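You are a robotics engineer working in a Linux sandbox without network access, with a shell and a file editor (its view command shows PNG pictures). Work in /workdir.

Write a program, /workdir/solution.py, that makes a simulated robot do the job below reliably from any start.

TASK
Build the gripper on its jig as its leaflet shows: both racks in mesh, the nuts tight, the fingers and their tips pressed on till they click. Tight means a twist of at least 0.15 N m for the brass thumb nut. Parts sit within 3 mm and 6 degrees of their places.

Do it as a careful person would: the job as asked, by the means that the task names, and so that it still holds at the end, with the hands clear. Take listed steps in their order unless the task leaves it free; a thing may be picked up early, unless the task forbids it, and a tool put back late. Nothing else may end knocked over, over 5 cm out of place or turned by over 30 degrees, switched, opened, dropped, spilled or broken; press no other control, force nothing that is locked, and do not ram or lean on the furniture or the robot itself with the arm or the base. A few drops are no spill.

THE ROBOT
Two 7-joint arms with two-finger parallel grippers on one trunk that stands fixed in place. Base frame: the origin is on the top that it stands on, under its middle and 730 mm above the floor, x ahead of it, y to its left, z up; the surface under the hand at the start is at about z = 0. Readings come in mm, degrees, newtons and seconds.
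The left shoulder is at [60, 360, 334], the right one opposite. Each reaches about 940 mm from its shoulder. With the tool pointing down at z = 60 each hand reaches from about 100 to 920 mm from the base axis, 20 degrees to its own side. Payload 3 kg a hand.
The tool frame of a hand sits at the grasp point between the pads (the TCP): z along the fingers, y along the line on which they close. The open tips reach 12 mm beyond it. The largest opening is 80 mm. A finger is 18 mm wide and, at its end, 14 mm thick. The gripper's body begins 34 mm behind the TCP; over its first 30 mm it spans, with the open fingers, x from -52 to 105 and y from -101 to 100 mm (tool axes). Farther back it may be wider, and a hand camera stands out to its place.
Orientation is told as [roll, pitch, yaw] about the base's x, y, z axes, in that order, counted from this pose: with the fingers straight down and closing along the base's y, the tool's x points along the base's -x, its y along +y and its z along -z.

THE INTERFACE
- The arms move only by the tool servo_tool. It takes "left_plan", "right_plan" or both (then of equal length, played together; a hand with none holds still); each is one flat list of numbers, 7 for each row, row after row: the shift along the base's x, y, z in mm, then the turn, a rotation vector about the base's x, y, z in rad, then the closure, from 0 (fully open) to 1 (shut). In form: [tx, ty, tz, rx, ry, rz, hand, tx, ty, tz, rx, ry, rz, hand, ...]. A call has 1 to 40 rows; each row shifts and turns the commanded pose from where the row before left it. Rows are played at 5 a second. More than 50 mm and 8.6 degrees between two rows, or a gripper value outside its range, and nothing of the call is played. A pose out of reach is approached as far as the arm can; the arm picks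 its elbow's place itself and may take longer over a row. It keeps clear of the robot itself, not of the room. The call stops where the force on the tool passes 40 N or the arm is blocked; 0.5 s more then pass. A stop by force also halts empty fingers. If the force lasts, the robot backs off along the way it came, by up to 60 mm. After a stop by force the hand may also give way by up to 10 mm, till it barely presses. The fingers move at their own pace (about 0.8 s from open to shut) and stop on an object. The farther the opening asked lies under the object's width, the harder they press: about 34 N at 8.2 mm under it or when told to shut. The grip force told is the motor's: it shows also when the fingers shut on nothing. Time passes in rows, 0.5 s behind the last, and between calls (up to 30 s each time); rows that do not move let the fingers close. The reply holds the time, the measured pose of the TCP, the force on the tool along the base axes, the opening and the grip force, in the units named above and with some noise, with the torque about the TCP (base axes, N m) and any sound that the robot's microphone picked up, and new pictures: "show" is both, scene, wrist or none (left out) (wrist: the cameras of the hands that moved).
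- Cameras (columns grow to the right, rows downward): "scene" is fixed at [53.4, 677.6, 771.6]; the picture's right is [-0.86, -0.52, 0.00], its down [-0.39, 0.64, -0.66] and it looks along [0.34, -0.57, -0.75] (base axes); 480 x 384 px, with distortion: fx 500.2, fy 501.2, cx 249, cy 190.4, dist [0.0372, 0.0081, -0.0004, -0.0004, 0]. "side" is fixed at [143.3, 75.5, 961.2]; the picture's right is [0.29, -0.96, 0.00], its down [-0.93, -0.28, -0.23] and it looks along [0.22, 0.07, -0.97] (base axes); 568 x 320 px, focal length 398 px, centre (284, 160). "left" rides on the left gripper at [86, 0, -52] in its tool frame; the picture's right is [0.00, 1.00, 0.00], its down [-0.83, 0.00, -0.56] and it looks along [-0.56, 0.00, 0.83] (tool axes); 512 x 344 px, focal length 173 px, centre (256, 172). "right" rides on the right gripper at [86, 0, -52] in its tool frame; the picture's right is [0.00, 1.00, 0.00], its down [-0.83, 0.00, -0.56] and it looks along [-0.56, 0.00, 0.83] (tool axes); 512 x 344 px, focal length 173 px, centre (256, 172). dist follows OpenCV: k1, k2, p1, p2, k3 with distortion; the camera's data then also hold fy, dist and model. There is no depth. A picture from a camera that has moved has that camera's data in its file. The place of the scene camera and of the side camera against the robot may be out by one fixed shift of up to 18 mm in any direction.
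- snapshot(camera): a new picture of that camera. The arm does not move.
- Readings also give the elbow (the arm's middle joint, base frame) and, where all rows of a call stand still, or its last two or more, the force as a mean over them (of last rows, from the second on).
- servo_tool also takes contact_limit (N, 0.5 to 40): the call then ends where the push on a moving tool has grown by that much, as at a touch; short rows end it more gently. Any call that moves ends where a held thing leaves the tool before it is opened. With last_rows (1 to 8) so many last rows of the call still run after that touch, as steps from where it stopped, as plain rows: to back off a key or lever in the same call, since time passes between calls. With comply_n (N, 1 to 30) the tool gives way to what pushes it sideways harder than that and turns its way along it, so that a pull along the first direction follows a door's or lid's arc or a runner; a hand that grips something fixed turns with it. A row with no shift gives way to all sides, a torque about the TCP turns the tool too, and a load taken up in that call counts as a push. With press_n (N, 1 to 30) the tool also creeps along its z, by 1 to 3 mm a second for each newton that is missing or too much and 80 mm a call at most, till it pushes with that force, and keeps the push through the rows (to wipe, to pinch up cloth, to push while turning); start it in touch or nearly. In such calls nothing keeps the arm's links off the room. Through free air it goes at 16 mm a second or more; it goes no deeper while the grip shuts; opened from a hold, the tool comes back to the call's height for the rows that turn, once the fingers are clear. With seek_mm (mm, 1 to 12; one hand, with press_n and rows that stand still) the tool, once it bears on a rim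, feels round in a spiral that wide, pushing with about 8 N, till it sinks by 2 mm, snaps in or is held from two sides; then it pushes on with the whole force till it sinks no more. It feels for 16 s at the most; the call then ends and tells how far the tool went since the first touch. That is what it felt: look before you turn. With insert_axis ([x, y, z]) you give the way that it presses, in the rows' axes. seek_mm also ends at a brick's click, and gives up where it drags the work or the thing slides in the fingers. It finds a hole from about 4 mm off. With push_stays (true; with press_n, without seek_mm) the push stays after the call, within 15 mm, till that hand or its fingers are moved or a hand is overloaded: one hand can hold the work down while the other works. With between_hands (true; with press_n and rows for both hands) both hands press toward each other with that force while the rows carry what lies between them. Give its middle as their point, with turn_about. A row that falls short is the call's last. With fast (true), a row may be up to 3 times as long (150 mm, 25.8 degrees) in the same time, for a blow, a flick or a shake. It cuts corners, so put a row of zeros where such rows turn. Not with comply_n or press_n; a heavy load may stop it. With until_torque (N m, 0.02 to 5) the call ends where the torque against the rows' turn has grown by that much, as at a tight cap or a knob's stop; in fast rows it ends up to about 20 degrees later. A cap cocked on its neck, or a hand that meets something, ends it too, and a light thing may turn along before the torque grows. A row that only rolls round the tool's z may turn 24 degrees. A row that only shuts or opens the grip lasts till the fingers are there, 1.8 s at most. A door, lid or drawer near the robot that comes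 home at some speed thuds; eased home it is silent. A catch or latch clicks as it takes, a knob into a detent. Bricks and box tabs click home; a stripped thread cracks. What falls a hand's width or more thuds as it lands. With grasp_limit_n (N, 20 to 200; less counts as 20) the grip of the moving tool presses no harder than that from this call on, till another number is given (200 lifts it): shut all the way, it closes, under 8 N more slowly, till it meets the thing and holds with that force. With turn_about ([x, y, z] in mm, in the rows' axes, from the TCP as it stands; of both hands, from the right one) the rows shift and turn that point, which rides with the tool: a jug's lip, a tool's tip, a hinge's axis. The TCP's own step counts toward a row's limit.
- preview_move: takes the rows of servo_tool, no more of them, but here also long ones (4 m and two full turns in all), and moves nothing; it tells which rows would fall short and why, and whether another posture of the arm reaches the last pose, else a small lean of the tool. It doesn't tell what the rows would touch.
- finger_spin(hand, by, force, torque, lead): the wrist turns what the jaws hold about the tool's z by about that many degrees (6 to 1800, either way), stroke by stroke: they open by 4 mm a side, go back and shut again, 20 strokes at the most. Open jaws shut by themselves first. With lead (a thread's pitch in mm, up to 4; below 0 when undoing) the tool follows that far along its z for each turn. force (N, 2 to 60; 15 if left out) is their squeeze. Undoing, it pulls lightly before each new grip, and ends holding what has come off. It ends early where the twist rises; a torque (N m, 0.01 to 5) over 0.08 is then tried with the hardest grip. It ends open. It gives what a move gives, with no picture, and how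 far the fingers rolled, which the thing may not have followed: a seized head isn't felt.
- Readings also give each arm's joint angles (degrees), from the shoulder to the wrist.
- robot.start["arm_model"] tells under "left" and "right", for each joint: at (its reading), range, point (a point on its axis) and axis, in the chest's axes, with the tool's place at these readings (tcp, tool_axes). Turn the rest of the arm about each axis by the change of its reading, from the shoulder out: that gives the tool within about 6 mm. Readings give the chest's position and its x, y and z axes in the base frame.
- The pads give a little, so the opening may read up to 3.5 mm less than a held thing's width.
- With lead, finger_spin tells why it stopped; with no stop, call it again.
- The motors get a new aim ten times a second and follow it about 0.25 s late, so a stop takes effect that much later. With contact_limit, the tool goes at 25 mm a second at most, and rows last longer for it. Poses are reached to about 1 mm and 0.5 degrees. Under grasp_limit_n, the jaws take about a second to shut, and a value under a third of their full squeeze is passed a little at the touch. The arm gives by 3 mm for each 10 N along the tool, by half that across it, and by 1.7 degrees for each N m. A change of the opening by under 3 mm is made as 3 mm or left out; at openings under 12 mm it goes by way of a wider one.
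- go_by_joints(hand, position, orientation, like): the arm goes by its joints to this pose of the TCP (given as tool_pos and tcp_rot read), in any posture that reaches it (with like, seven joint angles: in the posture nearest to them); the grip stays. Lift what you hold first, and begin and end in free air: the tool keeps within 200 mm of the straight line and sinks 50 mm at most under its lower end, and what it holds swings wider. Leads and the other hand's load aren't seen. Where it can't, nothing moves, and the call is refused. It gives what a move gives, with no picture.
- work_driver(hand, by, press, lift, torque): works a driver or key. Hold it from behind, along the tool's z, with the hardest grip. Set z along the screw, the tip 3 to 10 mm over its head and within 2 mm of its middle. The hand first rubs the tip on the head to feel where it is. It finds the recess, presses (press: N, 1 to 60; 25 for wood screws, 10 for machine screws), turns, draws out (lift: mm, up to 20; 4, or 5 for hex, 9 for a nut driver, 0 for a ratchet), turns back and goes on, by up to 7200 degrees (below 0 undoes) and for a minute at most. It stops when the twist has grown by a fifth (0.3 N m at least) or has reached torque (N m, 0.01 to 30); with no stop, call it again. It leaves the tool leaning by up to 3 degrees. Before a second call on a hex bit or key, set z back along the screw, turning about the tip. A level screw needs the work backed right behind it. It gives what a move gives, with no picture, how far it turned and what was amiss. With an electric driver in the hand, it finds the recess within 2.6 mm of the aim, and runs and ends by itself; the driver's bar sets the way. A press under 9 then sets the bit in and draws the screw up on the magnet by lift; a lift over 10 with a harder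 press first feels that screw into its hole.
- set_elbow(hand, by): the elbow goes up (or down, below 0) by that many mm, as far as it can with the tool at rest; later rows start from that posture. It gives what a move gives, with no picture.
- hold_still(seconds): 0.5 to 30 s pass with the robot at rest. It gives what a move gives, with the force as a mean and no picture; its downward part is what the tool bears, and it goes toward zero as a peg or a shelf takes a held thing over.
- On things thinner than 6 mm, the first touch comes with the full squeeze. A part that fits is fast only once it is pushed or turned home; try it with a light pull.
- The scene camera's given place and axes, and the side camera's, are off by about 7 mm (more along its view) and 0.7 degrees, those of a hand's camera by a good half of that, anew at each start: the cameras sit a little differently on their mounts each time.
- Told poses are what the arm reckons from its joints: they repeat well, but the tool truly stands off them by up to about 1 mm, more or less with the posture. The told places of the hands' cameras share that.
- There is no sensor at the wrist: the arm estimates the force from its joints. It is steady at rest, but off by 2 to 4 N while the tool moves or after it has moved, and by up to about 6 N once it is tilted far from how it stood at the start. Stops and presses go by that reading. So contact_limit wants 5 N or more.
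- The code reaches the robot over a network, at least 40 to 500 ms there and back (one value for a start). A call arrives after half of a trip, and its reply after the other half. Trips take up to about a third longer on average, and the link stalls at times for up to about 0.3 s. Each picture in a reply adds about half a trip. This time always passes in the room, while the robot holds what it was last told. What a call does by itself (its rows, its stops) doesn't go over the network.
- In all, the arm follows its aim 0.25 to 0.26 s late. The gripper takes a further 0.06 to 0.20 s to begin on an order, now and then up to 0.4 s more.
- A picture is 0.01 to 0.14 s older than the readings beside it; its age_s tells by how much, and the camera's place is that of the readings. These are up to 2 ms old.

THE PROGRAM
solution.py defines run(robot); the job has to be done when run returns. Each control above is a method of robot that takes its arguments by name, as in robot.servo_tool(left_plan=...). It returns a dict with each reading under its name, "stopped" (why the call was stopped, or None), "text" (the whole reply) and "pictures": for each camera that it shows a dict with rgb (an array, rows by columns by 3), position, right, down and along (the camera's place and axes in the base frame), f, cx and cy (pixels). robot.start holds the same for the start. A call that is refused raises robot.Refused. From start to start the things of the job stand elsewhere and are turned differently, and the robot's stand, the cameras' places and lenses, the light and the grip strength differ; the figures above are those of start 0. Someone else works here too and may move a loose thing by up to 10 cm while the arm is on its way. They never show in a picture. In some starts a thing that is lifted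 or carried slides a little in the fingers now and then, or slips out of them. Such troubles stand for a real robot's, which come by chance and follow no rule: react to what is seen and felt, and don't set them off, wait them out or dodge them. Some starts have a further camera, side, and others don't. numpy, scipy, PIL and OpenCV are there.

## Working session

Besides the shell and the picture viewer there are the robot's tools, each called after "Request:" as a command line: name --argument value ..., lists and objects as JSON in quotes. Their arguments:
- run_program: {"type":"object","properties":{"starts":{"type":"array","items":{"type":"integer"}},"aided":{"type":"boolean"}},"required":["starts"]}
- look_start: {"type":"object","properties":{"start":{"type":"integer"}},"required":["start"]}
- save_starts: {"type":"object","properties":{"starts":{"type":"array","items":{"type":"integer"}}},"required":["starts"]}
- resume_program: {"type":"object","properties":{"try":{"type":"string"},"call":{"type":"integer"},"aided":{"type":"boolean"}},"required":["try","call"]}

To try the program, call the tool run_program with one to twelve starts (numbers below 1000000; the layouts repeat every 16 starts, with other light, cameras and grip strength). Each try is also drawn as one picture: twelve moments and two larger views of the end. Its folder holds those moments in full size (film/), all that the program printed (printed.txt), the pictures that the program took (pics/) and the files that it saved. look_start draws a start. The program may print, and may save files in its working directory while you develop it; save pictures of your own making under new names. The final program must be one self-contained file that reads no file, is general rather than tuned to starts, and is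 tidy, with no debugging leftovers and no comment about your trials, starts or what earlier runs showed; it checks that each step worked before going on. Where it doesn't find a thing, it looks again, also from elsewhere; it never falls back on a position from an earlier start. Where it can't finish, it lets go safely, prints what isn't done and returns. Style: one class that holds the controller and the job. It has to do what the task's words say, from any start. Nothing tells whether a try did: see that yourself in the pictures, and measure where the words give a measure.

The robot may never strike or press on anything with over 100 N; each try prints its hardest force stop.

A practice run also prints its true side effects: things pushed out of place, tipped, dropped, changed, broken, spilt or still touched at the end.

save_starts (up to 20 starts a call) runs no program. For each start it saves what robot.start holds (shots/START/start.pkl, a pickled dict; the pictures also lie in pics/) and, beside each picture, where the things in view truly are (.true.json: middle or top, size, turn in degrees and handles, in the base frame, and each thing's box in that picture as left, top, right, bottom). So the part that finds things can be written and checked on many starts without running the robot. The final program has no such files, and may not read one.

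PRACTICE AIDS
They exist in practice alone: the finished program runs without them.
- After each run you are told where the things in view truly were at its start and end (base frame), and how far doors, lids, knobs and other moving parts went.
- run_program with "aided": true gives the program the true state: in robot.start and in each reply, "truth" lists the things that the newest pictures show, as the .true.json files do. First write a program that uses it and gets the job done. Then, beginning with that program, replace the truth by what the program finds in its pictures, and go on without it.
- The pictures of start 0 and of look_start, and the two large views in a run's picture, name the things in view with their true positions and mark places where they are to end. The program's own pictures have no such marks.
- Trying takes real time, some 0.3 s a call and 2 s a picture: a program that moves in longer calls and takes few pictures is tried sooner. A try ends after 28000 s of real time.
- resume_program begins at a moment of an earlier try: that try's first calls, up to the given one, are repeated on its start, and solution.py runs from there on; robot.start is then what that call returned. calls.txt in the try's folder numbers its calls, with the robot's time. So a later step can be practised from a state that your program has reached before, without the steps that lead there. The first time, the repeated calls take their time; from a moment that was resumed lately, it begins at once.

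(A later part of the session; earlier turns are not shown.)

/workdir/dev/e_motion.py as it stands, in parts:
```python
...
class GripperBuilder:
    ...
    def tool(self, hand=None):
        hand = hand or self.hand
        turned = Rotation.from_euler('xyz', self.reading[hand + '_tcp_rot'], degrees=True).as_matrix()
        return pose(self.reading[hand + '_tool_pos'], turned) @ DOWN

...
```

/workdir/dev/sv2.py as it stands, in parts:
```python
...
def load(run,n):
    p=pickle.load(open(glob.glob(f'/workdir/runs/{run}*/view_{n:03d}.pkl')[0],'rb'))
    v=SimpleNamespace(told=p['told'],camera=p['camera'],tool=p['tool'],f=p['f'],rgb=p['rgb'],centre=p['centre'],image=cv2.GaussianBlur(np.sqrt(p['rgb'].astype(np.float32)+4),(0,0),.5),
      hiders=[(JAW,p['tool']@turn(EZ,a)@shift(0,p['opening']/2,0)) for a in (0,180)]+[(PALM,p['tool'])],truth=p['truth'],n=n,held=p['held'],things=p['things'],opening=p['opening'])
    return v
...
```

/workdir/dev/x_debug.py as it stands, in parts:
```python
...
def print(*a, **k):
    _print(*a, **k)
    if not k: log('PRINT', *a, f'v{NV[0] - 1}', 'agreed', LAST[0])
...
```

```bash
cd /workdir/runs; echo 47; sed -n '/DONE second finger/,$p' 021_start47/log.txt | cut -c1-170 | head -100; echo 49;  sed -n '/DONE first tip/,$p' 021_start49/log.txt | cut -c1-170 | head -20
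```

```text
47
DONE second finger #855 t=1282.5 cpu=85
   #857 z 157.4 F [0.0, 2.4, 3.1] w 79.5 | heard: pop stopped in row 5: the force on the tool passed its limit at 48 N (the readings are from after the stop)
PRINT Trying again: the arm was stopped on its way. v111 agreed 0.84
    shade 0.9923257
    shade 0.8231343
    shade 0.5810913
  study tip v115 est-true [  3.1   0.7 -10.5] yaw -26.6/103.0 tilt 94.5/90
    shade 1.0981199
    shade 0.35516092
  study tip v118 est-true [-1.2 -0.7  0.3] yaw -169.8/-19.0 tilt 90.0/90
  refit tip v120 [-0.2  0.8  0.1 -0.  -0.  -0.2] 0.82 est-true [-1.4  0.2  0.4] yaw -19.8/-19.0 tilt 90.0/90
  take True 1 lean 15.0 w 23.8 spot [array([246., 104.])] #894
  set_down [252.  92.  47.] #901
  refit tip v122 [-2.3  2.6 -0.4 -0.  -0.   0.4] 0.81 est-true [-1.3  0.1 -0.9] yaw 136.6/120.0 tilt 90.0/90
  take True 1 lean 30.0 w 23.8 spot [] #916
  held v124 [ 0.1 -0.3  0.1  0.1  0.  -0.1] 0.43 0.41 est-true [-0.2 -0.5 -1. ] yaw -90.2/-90.0 tilt 3.1/3
  assembly [-0.1  0.9  0.7  0.3 -0.4 -0.1] seat [-0.2  0.2 -0.   1.1 -1.9  0.3] 0.37
    sink (22, 3) False at [-0.8  0.7 22.1 -0.1 -0.1 -0.1]
PRINT Trying again: the tip has slid in the fingers. v125 agreed 0.59
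  set_down [253. 254.  64.] #934
  refit tip v127 [-0.3 -1.3  0.1  0.   0.  -1.1] 0.75 est-true [-0.1 -0.1 -0.4] yaw -72.6/-120.0 tilt 90.0/90
  take True 1 lean 30.0 w 23.8 spot [] #949
  held v129 [-0.2 -0.1 -0.3 -0.   0.   0. ] 0.48 0.53 est-true [ 0.1 -0.2  0.5] yaw 90.9/-89.0 tilt 4.5/5
  assembly [-0.3  1.3  0.5  0.4 -0.2 -0.2] seat [-0.   0.9 -0.   0.8 -1.5  0.1] 0.44
    sink (22, 3) False at [-1.2 -2.1 22.5 -0.   0.2  0.6]
  held v130 [-0.2 -0.1 -0.3  0.   0.1 -0. ] 0.55 0.58 est-true [-0.3 -0.3  0.8] yaw 90.9/-89.0 tilt 5.9/7
  assembly [-0.3  1.2  0.5  0.3 -0.2 -0.1] seat [ 0.   0.4 -0.   0.5 -0.3 -0. ] 0.47
    sink (14, 1.2) True at [ 0.5  0.  21.3 -0.  -0.1 -0. ]
   #966 8 3 z 159.3 F [-3.6, 0.6, 7.5] w 24.8 | the right tool went since the first touch: [0.4, 2.7, -0.5]
    push (8,) at [ 2.8 -1.1 20.5 -0.3 -0.5 -1. ]
   #967 12 4 z 159.3 F [-2.2, 4.1, 7.7] w 24.8 | the right tool went since the first touch: [-0.5, 0.3, -0.1]
    push (12,) at [ 3.2 -0.4 20.5 -0.4 -0.2 -0.1]
  held v132 [ 0.1 -0.2  0.1  0.1  0.1 -0.1] 0.58 0.56 est-true [-0.4 -0.2  0.8] yaw 90.8/-89.0 tilt 6.0/6
  assembly [-0.4  1.   0.9  0.4 -0.2 -0.4] seat [ 0.5 -6.6 -0.2 -0.8 -1.8  0.2] 0.51
    sink (22, 3) False at [ 0.1  1.6 21.7  0.4  0.   0.4]
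  held v133 [-0.1 -0.1 -0.1 -0.   0.   0. ] 0.49 0.47 est-true [-1.  -0.7  0.8] yaw 90.8/-89.0 tilt 7.4/8
  assembly [-0.4  1.   0.7  0.3 -0.2 -0.3] seat [ 0.1 -1.5 -0.   1.   0.5  0.2] 0.59
    sink (14, 1.2) True at [ 0.3 -0.4 20.7 -0.1 -0.3  0.2]
   #984 8 3 z 158.4 F [-2.9, 1.8, 3.6] w 24.8 | the right tool went since the first touch: [0.1, 2.1, -0.2]
    push (8,) at [ 2.9 -0.8 20.1 -0.3 -0.4 -1.2]
   #985 12 4 z 158.4 F [-3.9, 2.1, 7.1] w 24.8 | the right tool went since the first touch: [-0.3, -0.7, 0.0]
    push (12,) at [ 2.3  0.  20.2 -0.2 -0.4  0.8]
  set_down [250. 255.  50.] #994
  refit tip v135 [-0.3 -1.5 -0.2  0.  -0.  -0.2] 0.77 est-true [-0.3 -0.1 -0.7] yaw 72.4/-120.0 tilt 90.0/90
  take True 1 lean 30.0 w 23.8 spot [] #1009
  held v137 [-0.3 -0.4 -0.4  0.1  0.  -0.1] 0.5 0.54 est-true [-0.3  0.1 -0.5] yaw -89.2/-90.0 tilt 7.6/8
  assembly [-0.1  1.   0.7  0.2 -0.3 -0.2] seat [ 0.  -2.6 -0.1 -1.3  0.2 -0.4] 0.48
    sink (22, 3) False at [ 0.5  1.7 22.6  0.   0.1 -0.1]
  held v138 [ 0.2  0.2  0.3 -0.1  0.1  0.1] 0.53 0.39 est-true [-0.7 -0.1  0.3] yaw -89.8/-90.0 tilt 7.2/8
  assembly [-0.1  1.   1.2  0.2 -0.3 -0.2] seat [ 0.  -5.1 -0.1 -0.3  0.1  0. ] 0.57
    sink (14, 1.2) False at [-0.6 -0.9 13.5 -0.4  0.2  0.2]
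    sink (3, 2.5) False at [-0.5 -1.   2.4 -0.4  0.3  0.3]
    sink (-3.5, 1.2) False at [-0.5 -0.5 -3.2 -0.4  0.2  0.2]
  held v140 [-0.   0.1 -0.  -0.   0.1  0. ] 0.53 0.48 est-true [-0.3  0.4 -0.3] yaw -89.4/-90.0 tilt 7.0/7
  assembly [-0.2  1.4  0.4  0.3 -0.3 -0.4] seat [-0.1 -7.7 -0.1 -0.1 -0.1  0.1] 0.45
    sink (22, 3) False at [ 1.3 -0.2 21.7  0.1 -0.3 -0.1]
  held v141 [ 0.3  0.1  0.4 -0.   0.   0. ] 0.52 0.39 est-true [ 0.1 -0.1 -0.3] yaw -89.9/-90.0 tilt 7.2/8
  assembly [-0.3  1.3  0.3  0.2 -0.4 -0.4] seat [ 0.  -2.8 -0.   0.2 -0.2  0.2] 0.51
    sink (14, 1.2) False at [-0.  -0.3 13.6 -0.4  0.1  0.1]
    sink (3, 2.5) False at [ 0.2 -0.5  2.8 -0.4  0.1 -0. ]
    sink (-3.5, 1.2) False at [-0.5 -0.2 -3.1 -0.4  0.1 -0. ]
  set_down [252. 260.  48.] #1054
  refit tip v143 [-0.4  0.1  0.1  0.  -0.   0.4] 0.82 est-true [-0.3 -0.6 -0.4] yaw -178.6/-119.0 tilt 90.0/90
  take True 1 lean 30.0 w 23.8 spot [] #1066
  held v145 [-0.1 -0.1 -0.2  0.   0.  -0. ] 0.6 0.51 est-true [ 0.1 -0.1 -0.3] yaw 90.7/-89.0 tilt 7.1/6
  assembly [-0.1  1.5  0.1  0.2 -0.3 -0.2] seat [ 0.2 -1.1  0.  -0.2 -0.2  0.2] 0.4
    sink (22, 3) False at [ 1.4 -0.8 22.   0.3 -0.1 -0.1]
  held v146 [ 0.  -0.2 -0.   0.1  0.1 -0.1] 0.66 0.53 est-true [-0.5  0.4 -1.3] yaw 90.9/-89.0 tilt 7.3/6
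  assembly [-0.1  1.5  0.1  0.2 -0.4 -0.2] seat [ 0.1  0.4  0.  -0.   0.   0. ] 0.32
    sink (14, 1.2) False at [-0.6 -0.2 14.9  0.1  0.3  0. ]
    sink (3, 2.5) False at [-1.2 -0.5  2.6  0.1  0.3  0. ]
    sink (-3.5, 1.2) False at [-1.1  0.2 -3.3  0.1  0.2  0. ]
  held v148 [-0.   0.1 -0.  -0.   0.1  0. ] 0.59 0.56 est-true [ 0.   0.2 -0.8] yaw 90.9/-89.0 tilt 7.4/7
  assembly [-0.2  1.4  0.4  0.2 -0.3 -0.2] seat [-0.1 -0.  -0.   0.1 -0.1  0.1] 0.33
    sink (22, 3) False at [ 0.4  0.2 21.6  0.3  0.1 -0.2]
  held v149 [ 0.1 -0.1  0.1  0.1  0.1 -0. ] 0.62 0.6 est-true [-0.2 -0.3 -0.5] yaw 91.0/-89.0 tilt 7.4/7
  assembly [-0.1  1.3  0.4  0.2 -0.4 -0.1] seat [ 0.1  1.3  0.1 -0.6  0.1  0.2] 0.37
    sink (14, 1.2) False at [-0.5  0.1 13.8  0.1 -0.3  0.2]
    sink (3, 2.5) False at [ 0.3  0.2  3.4  0.1 -0.3  0.2]
    sink (-3.5, 1.2) False at [-0.3 -0.2 -2.5  0.  -0.3  0.1]
  set_down [253. 257.  48.] #1111
  refit tip v151 [ 0.3  0.9  0.1  0.   0.  -0.6] 0.75 est-true [-0.4  0.  -0.4] yaw 172.0/-121.0 tilt 90.0/90
  take True 1 lean 30.0 w 23.8 spot [] #1125
  held v153 [-0.2 -0.5 -0.3  0.1  0.  -0.1] 0.54 0.45 est-true [ 0.2 -0.7 -0.6] yaw -88.6/-89.0 tilt 7.7/8
  assembly [-0.4  1.6  0.2  0.2 -0.3 -0.2] seat [-0.1 -0.5 -0.  -0.4 -0.1 -0.1] 0.3
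    sink (22, 3) False at [ 0.3  1.1 21.5 -0.2 -0.1 -0.3]
  held v154 [ 0.   0.4 -0.  -0.2  0.   0.1] 0.68 0.47 est-true [ 0.4  0.2 -0.4] yaw -89.3/-89.0 tilt 7.3/7
  assembly [-0.1  1.5  0.3  0.2 -0.3 -0.2] seat [ 0.2  0.3  0.  -0.  -0.4  0. ] 0.25
    sink (14, 1.2) False at [ 0.1  0.2 13.9 -0.1 -0.1 -0. ]
    sink (3, 2.5) False at [-0.   1.   3.  -0.  -0.1 -0.1]
    sink (-3.5, 1.2) False at [ 0.   0.6 -4.  -0.1 -0.1 -0. ]
  held v156 [-0.2 -0.1 -0.2  0.  -0.  -0. ] 0.56 0.54 est-true [-0.1 -0.2  0. ] yaw -88.8/-89.0 tilt 8.4/8
  assembly [ 0.   1.6  0.1  0.3 -0.5 -0.2] seat [-0.2 -1.4 -0.   0.1  0.  -0.1] 0.32
    sink (22, 3) False at [ 0.1  0.3 22.1  0.2 -0.1  0.1]
  held v157 [ 0.1 -0.3  0.2  0.1  0.1 -0.1] 0.58 0.37 est-true [ 0.1  0.1 -0.4] yaw -88.6/-89.0 tilt 8.4/8
  assembly [-0.2  1.4  0.6  0.2 -0.4 -0.2] seat [ 0.  -0.1  0.   0.1  0.2 -0.3] 0.32
    sink (14, 1.2) False at [ 0.1 -0.  14.1  0.  -0.5  0.1]
    sink (3, 2.5) False at [-0.2 -0.7  2.7  0.  -0.5  0.1]
    sink (-3.5, 1.2) False at [-0.4 -0.4 -3.3  0.  -0.5  0.1]
  set_down [252. 260.  50.] #1167
49
DONE first tip #975 t=1601.1 cpu=89
    shade 1.0213827
    shade 0.7822098
    shade 0.9904441
    shade 1.0877327
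  study tip v136 est-true [-1.   0.3  0.3] yaw -62.3/132.0 tilt 90.0/90
  refit tip v138 [-0.7 -1.3 -1.7  0.   0.  -0.5] 0.52 est-true [-1.8 -1.1 -1.4] yaw -52.8/132.0 tilt 90.0/90
  take True 1 lean 23.0 w 20.5 spot [array([170.,  86.])] #1006
  set_down [177.  77.  47.] #1012
  refit tip v140 [ 0.5  2.2 -0.4 -0.  -0.  -0.8] 0.81 est-true [-0.9  0.9 -0.9] yaw 167.5/150.0 tilt 90.0/90
  take True 0 lean 30.0 w 23.8 spot [] #1030
   #1032 z 71.1 F [-0.5, -0.5, 0.7] w 0.0 | stopped in row 5: the held thing left the tool
PRINT Trying again: the tip slipped out of the fingers. v140 agreed 0.81
find_again missing [] v147 #1055
    shade 0.62495863
    shade 1.2105529
    shade 1.037651
  study tip v151 est-true [-0.2  1.3 -0.8] yaw -132.4/48.0 tilt 90.0/90
PRINT Trying again: no way to take a tip. v151 agreed 0.23
PRINT Trying again: no way to take a tip. v151 agreed 0.23
```

```bash
cd /workdir/runs; sed -n '848,860p' 021_start47/calls.txt | cut -c1-250; grep -B16 "DONE second finger" 021_start47/log.txt | cut -c1-200; cd ../dev; K=finger python3 sv2.py 021_start47 110:70:20 111:80:40 112:0 113:0 115:0 124:80:20; python3 - <<'EOF'
from sv2 import *
for n in (111,112,124):
    v=load('021_start47',n); print(n,v.tool[:3].round(2).tolist(),[(t['name'][-4:],t['centre'],t['tilt']) for t in v.truth if t['name'][-4:] in ('nger','rack')])
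EOF
```

```text
848 1271.4 s servo_tool
849 1273.6 s servo_tool
850 1274.7 s servo_tool
851 1276.4 s servo_tool
852 1278.9 s servo_tool
853 1281.0 s servo_tool
854 1282.5 s servo_tool
855 1282.6 s snapshot
856 1283.8 s preview_move
857 1286.0 s servo_tool
858 1287.5 s servo_tool
859 1288.3 s preview_move
860 1290.9 s servo_tool
   #821 preview right hand would fall short: row 3, 4, 5, 6, 7, 8, 9, 10, 11, 12, 13, 14 (row 3: the arm would meet the other 
   #822 preview right hand would fall short: row 7, 8, 9, 10, 11, 12, 13, 14 (row 7: the arm would meet the other arm; short b
  refit finger v107 [-0.2 -1.6 -0.4  0.  -0.  -0.5] 0.81 est-true [-0.1  0.2 -0.4] yaw 59.5/-120.0 tilt 0.0/0
  take True 1 lean 0.0 w 18.0 spot [] #837
  held v109 [-0.5  0.5 -0.7 -0.1 -0.   0. ] 0.84 0.41 est-true [-0.1  0.4 -0.5] yaw 90.7/-89.0 tilt 0.4/0
  assembly [ 0.1 -0.2  1.   0.4 -0.6 -0. ] seat [-0.3  0.2 -0.   0.  -0.1 -0. ] 0.66
    sink (18, 3) False at [-1.2 -0.7 17.6 -0.4  0.1  0.2]
  held v110 [-0.   0.3  0.   0.  -0.  -0. ] 0.85 0.47 est-true [-0.6  0.4 -0. ] yaw 90.7/-89.0 tilt 1.0/1
  assembly [-0.4 -0.1  1.   0.4 -0.5 -0. ] seat [-0.   0.4  0.   0.  -0.6  0. ] 0.59
    sink (10, 1.2) False at [ 0.9  0.5  9.   0.   0.  -0.3]
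    sink (3, 2.5) False at [ 0.2  0.7  3.3  0.   0.  -0.3]
    sink (-3.5, 1.2) True at [ 0.8  0.4  2.   0.1  0.  -0.3]
   #852 28 z 120.8 F [-1.8, -4.1, 26.6] w 18.0 | heard: snap
    push (28,) at [ 2.7 -1.9 -0.1  0.2 -0.5 -0.2]
  assembly [-0.1  0.1  1.1  0.6 -0.8 -0.5] seat [ 0.1 -2.8 -0.  -0.   0.2 -0. ] 0.36
  confirm v111 [ 0.7  5.  -0.  -0.8  1.7  0.6] 0.84 est-true [-0.8  0.7 -0.8] yaw 90.6/-90.0 tilt 0.6/0
DONE second finger #855 t=1282.5 cpu=85
111 [[0.0, -1.0, 0.02, 395.0], [-1.0, -0.0, 0.01, 206.5], [-0.01, -0.02, -1.0, 135.4]] [('rack', [410.0, 161.0, 81.0], 4), ('rack', [383.0, 193.0, 81.0], 0), ('nger', [391.0, 213.0, 116.0], 0), ('nger', [400.0, 140.0, 115.0], 4)]
112 [[-0.77, -0.64, -0.0, 212.6], [-0.64, 0.77, 0.0, 56.2], [-0.0, 0.01, -1.0, 83.2]] [('rack', [409.0, 155.0, 81.0], 4), ('rack', [383.0, 193.0, 81.0], 1), ('nger', [391.0, 213.0, 116.0], 1), ('nger', [398.0, 134.0, 116.0], 9)]
124 [[-0.04, 1.0, 0.03, 392.9], [0.51, -0.01, 0.86, 134.6], [0.86, 0.05, -0.5, 178.0]] [('rack', [409.0, 155.0, 81.0], 4), ('rack', [383.0, 193.0, 81.0], 1), ('nger', [391.0, 213.0, 116.0], 1), ('nger', [398.0, 134.0, 116.0], 9)]
```

View /workdir/v/a.png

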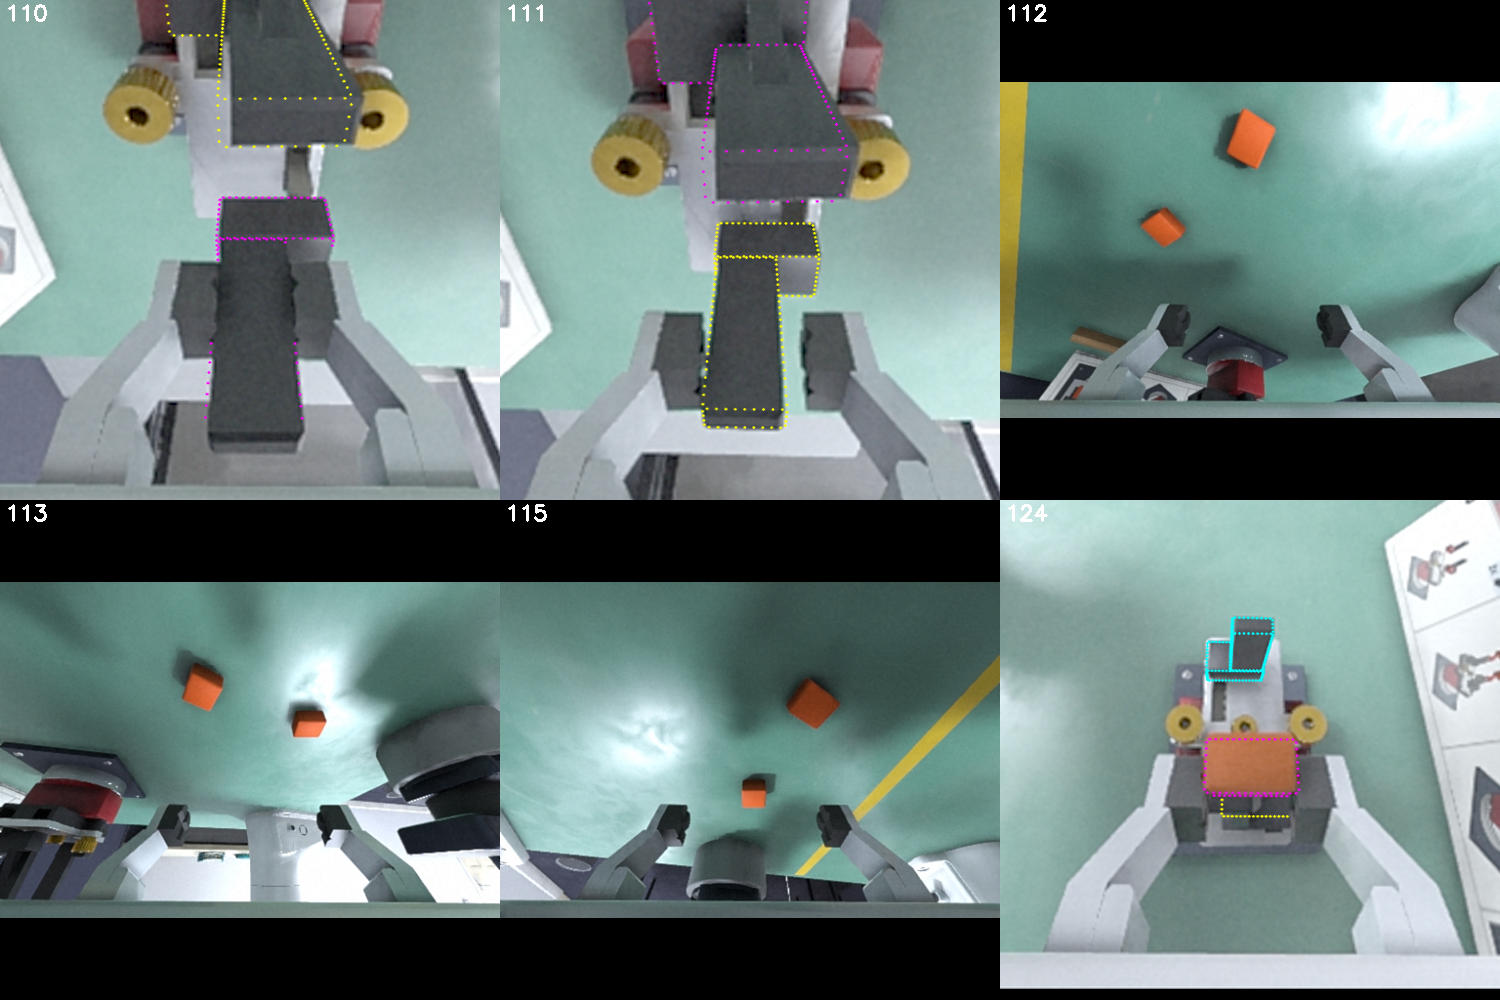

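```bash
cd /workdir/dev; wc -l *.py; cat build.sh; cat a_geom.py; cat b_parts.py
```

```text
   163 a_geom.py
    48 b_parts.py
    30 base.py
   144 c_search.py
   136 c_vision.py
   186 d_arm.py
   117 d_kinds.py
   313 e_motion.py
    16 ed.py
   467 f_job.py
    27 lab.py
     6 lf.py
     7 m1.py
    11 m10.py
    12 m11.py
     8 m12.py
    20 m13.py
    27 m14.py
    15 m2.py
    14 m3.py
    10 m4.py
    13 m5.py
    20 m6.py
    10 m7.py
    15 m8.py
    11 m9.py
    98 meas.py
    20 mkres.py
    28 mods.py
    12 mont.py
    11 s1.py
    22 s2.py
    13 s3.py
     7 sv.py
    17 sv2.py
     5 t1.py
    30 t2.py
    16 t3.py
    15 t4.py
    23 t5.py
    27 t6.py
    15 t7.py
    14 t8.py
    19 t9.py
    35 x_collect.py
    82 x_debug.py
    21 x_probe.py
    18 x_resume.py
    15 x_survey.py
    25 y1.py
     6 y2.py
  2440 total
#!/bin/sh
cd /workdir/dev; cat a_geom.py b_parts.py c_vision.py c_search.py d_arm.py d_kinds.py "$@" > ../solution.py
from contextlib import suppress
from functools import lru_cache
from itertools import chain, product
from types import SimpleNamespace

import cv2
import numpy as np
from scipy.linalg import block_diag
from scipy.ndimage import grey_dilation
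from scipy.spatial import ConvexHull
from scipy.spatial.transform import Rotation

EX, EY, EZ = np.eye(3)


# ---------------------------------------------------------------- poses (4 x 4, mm)

def pose(position=(0, 0, 0), rotation=np.eye(3)):
    result = np.eye(4)
    result[:3, :3], result[:3, 3] = rotation, position
    return result


def turn(axis, degrees):
    return pose(rotation=Rotation.from_rotvec(np.radians(degrees) * unit(axis)).as_matrix())


def shift(x, y, z):
    return pose((x, y, z))


def inverse(p):
    return pose(-p[:3, :3].T @ p[:3, 3], p[:3, :3].T)


def apply(p, points):
    return np.asarray(points, float) @ p[:3, :3].T + p[:3, 3]


def unit(v):
    v = np.asarray(v, float)
    return v / (np.linalg.norm(v, axis=-1, keepdims=True) + 1e-12)


def rotvec(matrix):
    return Rotation.from_matrix(matrix[:3, :3]).as_rotvec()


def nudged(p, step):
    """The pose shifted by step[:3] and turned about its own origin by step[3:], in outer axes."""
    return pose(p[:3, 3] + step[:3], Rotation.from_rotvec(step[3:]).as_matrix() @ p[:3, :3])


def difference(a, b):
    """The step that nudges pose a onto pose b."""
    return np.r_[b[:3, 3] - a[:3, 3], rotvec(b[:3, :3] @ a[:3, :3].T)]


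# ---------------------------------------------------------------- solids

def prism(outline, z0, z1, top=None, cut=False):
    low = np.c_[outline, np.full(len(outline), z0)].astype(float)
    high = np.c_[outline if top is None else top, np.full(len(outline), z1)].astype(float)
    edges = [(ring[i - 1], ring[i]) for ring in (low, high) for i in range(len(ring))]
    return SimpleNamespace(corners=np.r_[low, high], edges=edges + list(zip(low, high)), cut=cut, round=None)


def rectangle(x0, x1, y0, y1):
    return [(x0, y0), (x1, y0), (x1, y1), (x0, y1)]


def box(x0, x1, y0, y1, z0, z1, cut=False):
    return prism(rectangle(x0, x1, y0, y1), z0, z1, cut=cut)


def rod(x, y, radius, z0, z1, top=None, cut=False):
    top = radius if top is None else top
    angles = np.linspace(0, 2 * np.pi, 16 if radius < 15 else 40, endpoint=False)
    circle = np.c_[np.cos(angles), np.sin(angles)]
    solid = prism([x, y] + radius * circle, z0, z1, [x, y] + top * circle, cut)
    solid.edges, solid.round = [], (x, y, radius, top, z0, z1)
    return solid


def edgeless(solid):
    """The solid as a stand-in for something ragged: it takes up room, but has no edges to look for."""
    solid.edges, solid.round = [], None
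    return solid


def edge_samples(solids, spacing):
    points, tangents = [], []
    for solid in solids:
        for a, b in solid.edges:
            count = max(1, int(np.linalg.norm(b - a) / spacing + 0.3))
            points += [a + (b - a) * (i + 0.5) / count for i in range(count)]
            tangents += [unit(b - a)] * count
        if solid.round:
            x, y, r0, r1, z0, z1 = solid.round
            for radius, z in ((r0, z0), (r1, z1)):
                for a in np.linspace(0, 2 * np.pi, 4 * max(2, int(1.6 * radius / spacing + 0.4)), endpoint=False):
                    points.append([x + radius * np.cos(a), y + radius * np.sin(a), z])
                    tangents.append([-np.sin(a), np.cos(a), 0])
    return np.array(points), np.array(tangents)


def body(solids, spacing=2.0):
    """A rigid body made of convex solids, some of them cut out, with points along its creases."""
    planes = [np.unique(np.round(ConvexHull(s.corners).equations, 5), axis=0) for s in solids]
    for plane, solid in zip(planes, solids):
        plane[:, 3] -= 0.02 if solid.cut else 0.005
    corners = np.concatenate([s.corners for s in solids if not s.cut])
    b = SimpleNamespace(planes=np.concatenate(planes), first=np.cumsum([0] + [len(p) for p in planes[:-1]]),
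                        cut=np.array([s.cut for s in solids]), hull=corners[ConvexHull(corners).vertices],
                        rounds=[s.round for s in solids if s.round and not s.cut], spacing=spacing, solids=solids,
                        pieces=[(plane, s.corners) for plane, s in zip(planes, solids) if not s.cut])
    b.alone = [(b, np.eye(4))]
    b.middle = (corners.min(0) + corners.max(0)) / 2
    b.radius = np.linalg.norm(corners - b.middle, axis=1).max()
    points, tangents = edge_samples(solids, spacing)
    across = unit(np.cross(tangents, np.where(np.abs(tangents[:, 2:]) > 0.9, EX, EZ)))
    other = np.cross(tangents, across)
    filled = sum(depth_outside(b, points + 0.45 * (np.cos(a) * across + np.sin(a) * other)) < 0
                 for a in (np.arange(12) + 0.5) * np.pi / 6)
    b.crease = filled % 6 > 0
    b.points, b.tangents = points[b.crease], tangents[b.crease]
    return b


def depth_outside(b, points):
    """Roughly the signed distance of points from a body, never more than the true one."""
    each = np.maximum.reduceat(points @ b.planes[:, :3].T + b.planes[:, 3], b.first, axis=1)
    distance = each[:, ~b.cut].min(1)
    return np.maximum(distance, -each[:, b.cut].min(1)) if b.cut.any() else distance


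def first_hit(b, eye, rays):
    """How far along each ray (as a multiple of it) the body begins; inf where it is missed."""
    slope = rays @ b.planes[:, :3].T
    slope[np.abs(slope) < 1e-9] = 1e-9
    t = -(b.planes[:, :3] @ eye + b.planes[:, 3]) / slope
    enter = np.maximum.reduceat(np.where(slope < 0, t, 0), b.first, axis=1)
    leave = np.minimum.reduceat(np.where(slope > 0, t, np.inf), b.first, axis=1)
    hit = enter[:, ~b.cut]
    for k in np.flatnonzero(b.cut):
        hit = np.where((hit >= enter[:, k, None]) & (hit < leave[:, k, None]), leave[:, k, None], hit)
    return np.where(hit < leave[:, ~b.cut], hit, np.inf).min(1)


def outline_of_rounds(b, eye):
    points, tangents = [np.zeros((0, 3))], [np.zeros((0, 3))]
    for x, y, r0, r1, z0, z1 in b.rounds:
        offset = eye[:2] - [x, y]
        count = int((z1 - z0) / b.spacing)
        reach = (r0 + (r1 - r0) * (eye[2] - z0) / (z1 - z0)) / (np.linalg.norm(offset) + 1e-9)
        if count and abs(reach) < 0.9:
            along = (np.arange(count)[:, None] + 0.5) / count
            for side in (-1, 1):
                a = np.arctan2(offset[1], offset[0]) + side * np.arccos(reach)
                low, high = (np.array([x + r * np.cos(a), y + r * np.sin(a), z]) for r, z in ((r0, z0), (r1, z1)))
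                points.append(low + along * (high - low))
                tangents.append(np.tile(unit(high - low), (count, 1)))
    return np.concatenate(points), np.concatenate(tangents)


# ---------------------------------------------------------------- the robot's and the bench's shapes (mm)

SIDES = {'left': 1, 'right': -1}
DOWN = pose(rotation=np.diag([-1.0, 1, -1]))
FINGER_BOXES = [((-9, 0, -6), (9, 14.5, 12)), ((-10.5, 4, -16), (10.5, 21, -6)), ((-10.5, 4, -36), (10.5, 27, -16))]
HAND_BOXES = [((-27, -103, -50), (27, 103, -32.5)), ((-53, -103, -128), (35, 103, -43)),
              ((69, -18, -85), (101, 18, -49)), ((35, -12, -128), (106, 12, -58))]
WRIST_RADIUS = 62
JAW = body([box(-10, 10, -0.5, 16, -7, 13),
            prism(rectangle(-11.5, 11.5, 10, 30), -24, -6, rectangle(-10.5, 10.5, 5, 18)),
            box(-11.5, 11.5, 4, 30, -40, -22)], 50)
PALM = body([box(-30, 30, -110, 110, -90, -32)], 200)
FOOT = np.array([(-90, -70), (60, -97), (110, -55), (132, 0), (110, 55), (60, 97), (-90, 70)])
TRUNK = body([rod(10, 0, 52, 0, 62), box(-110, 74, -29, 29, 85, 130), rod(5, 0, 24, 130, 700)]
             + [solid for y in (-360, 360) for solid in (rod(60, y, 72, 0, 400), prism(FOOT + [0, y], 0, 25))], 500)
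LEAFLET = body([prism(rectangle(0, 193, -210, 210), 0, 262, rectangle(183, 193, -210, 210))], 12)
NEIGHBOUR = body([box(-500, 500, -900, -440, 0, 110), box(150, 500, -900, -430, 0, 265)], 2000)
BLOCK_HEIGHT = 12
CELL, MAP_CORNER, MAP_SIZE = 2.0, np.array([-200.0, -800]), (560, 880)

JIG = body([box(-70, 70, -55, 55, 0, 7.8), rod(0, 0, 44.3, 7.8, 26), rod(0, 0, 13.05, 20, 26, cut=True)]
           + [rod(0, y, 2.85, 26, 90.5) for y in (-33, 33)]
           + [rod(x, y, 4, 7.8, 8.2) for x in (-59.5, 59.5) for y in (-44.5, 44.5)], 3)


# ---------------------------------------------------------------- the parts, each with its origin at its foot

PITCH = 2 * np.pi
BOTH = (-1, 1)
MOTOR = body([rod(0, 0, 12, 0, 24.8), rod(0, 0, 12.45, 24.8, 39.3), rod(0, 0, 3, 39.3, 62.5)])
HOUSING = body([box(-23.3, 23.3, -40.2, 40.2, 0, 35), rod(0, 0, 13.2, 0, 35, cut=True)]
               + [rod(0, 33 * s, 3.43, 0, 35, cut=True) for s in BOTH], 2.5)
GUIDE = body([box(-57.9, 57.9, -23.5, 23.5, 0, 4), box(-9, 9, -40.5, 40.5, 0, 4), rod(0, 0, 3.5, 0, 4, cut=True)]
             + [solid for s in BOTH for solid in (box(-57.9, 57.9, *sorted((19.7 * s, 23.5 * s)), 4, 13.4),
                                                  box(*sorted((15 * s, 57.9 * s)), -7.6, 7.6, 4, 13.4),
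                                                  rod(0, 33 * s, 7.75, 4, 14), rod(0, 33 * s, 3.46, 0, 14, cut=True))], 3)
PINION = body([edgeless(rod(0, 0, 10.5, 0, 9.3)), rod(0, 0, 7.05, 9, 23.6), rod(0, 0, 3.2, 9, 23.6, cut=True)], 1.6)
RACK = body([box(-28.3, 28.3, -5.5, 1.35, 0, 9.5), box(-26.4, -14.3, -5.45, 2.7, 9.5, 30.4),
             prism(rectangle(-26.4, -14.3, -5.45, 2.7), 30.4, 31.7, rectangle(-25.2, -15.5, -4.25, 1.5))]
            + [prism(np.array([(-2.2, 1.35), (-0.8, 5.5), (0.8, 5.5), (2.2, 1.35)]) + [i * PITCH, 0], 4, 5.7) for i in range(-3, 5)])
COVER = body([box(-57.9, 57.9, -23.45, 23.45, 0, 6), box(-9, 9, -40.8, 40.8, 0, 6), rod(0, 0, 7.7, 0, 6, cut=True)]
             + [solid for s in BOTH for solid in (box(*sorted((4.4 * s, 52.75 * s)), *sorted((10.5 * s, 19.5 * s)), 0, 6, True),
                                                  rod(0, 33 * s, 3.25, 0, 6, cut=True))], 3)
NUT = body([rod(0, 0, 7, 0, 3.3), rod(0, 0, 9.85, 3.3, 15.9), rod(0, 0, 3.25, 0, 15.9, cut=True)], 1.6)
FINGER = body([box(-9, 9, -24.8, 7.4, 0, 15.9), box(-8.55, -0.55, -24, -5.9, 15.9, 61.3), box(-6.3, 6.3, -4.3, 4.3, 0, 13, True)])
TIP = body([box(-6.7, 6.7, -12.1, 12.1, 0.2, 21.7), box(-4.35, 4.35, -9.35, 9.35, 0, 17, True)], 1.6)
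```

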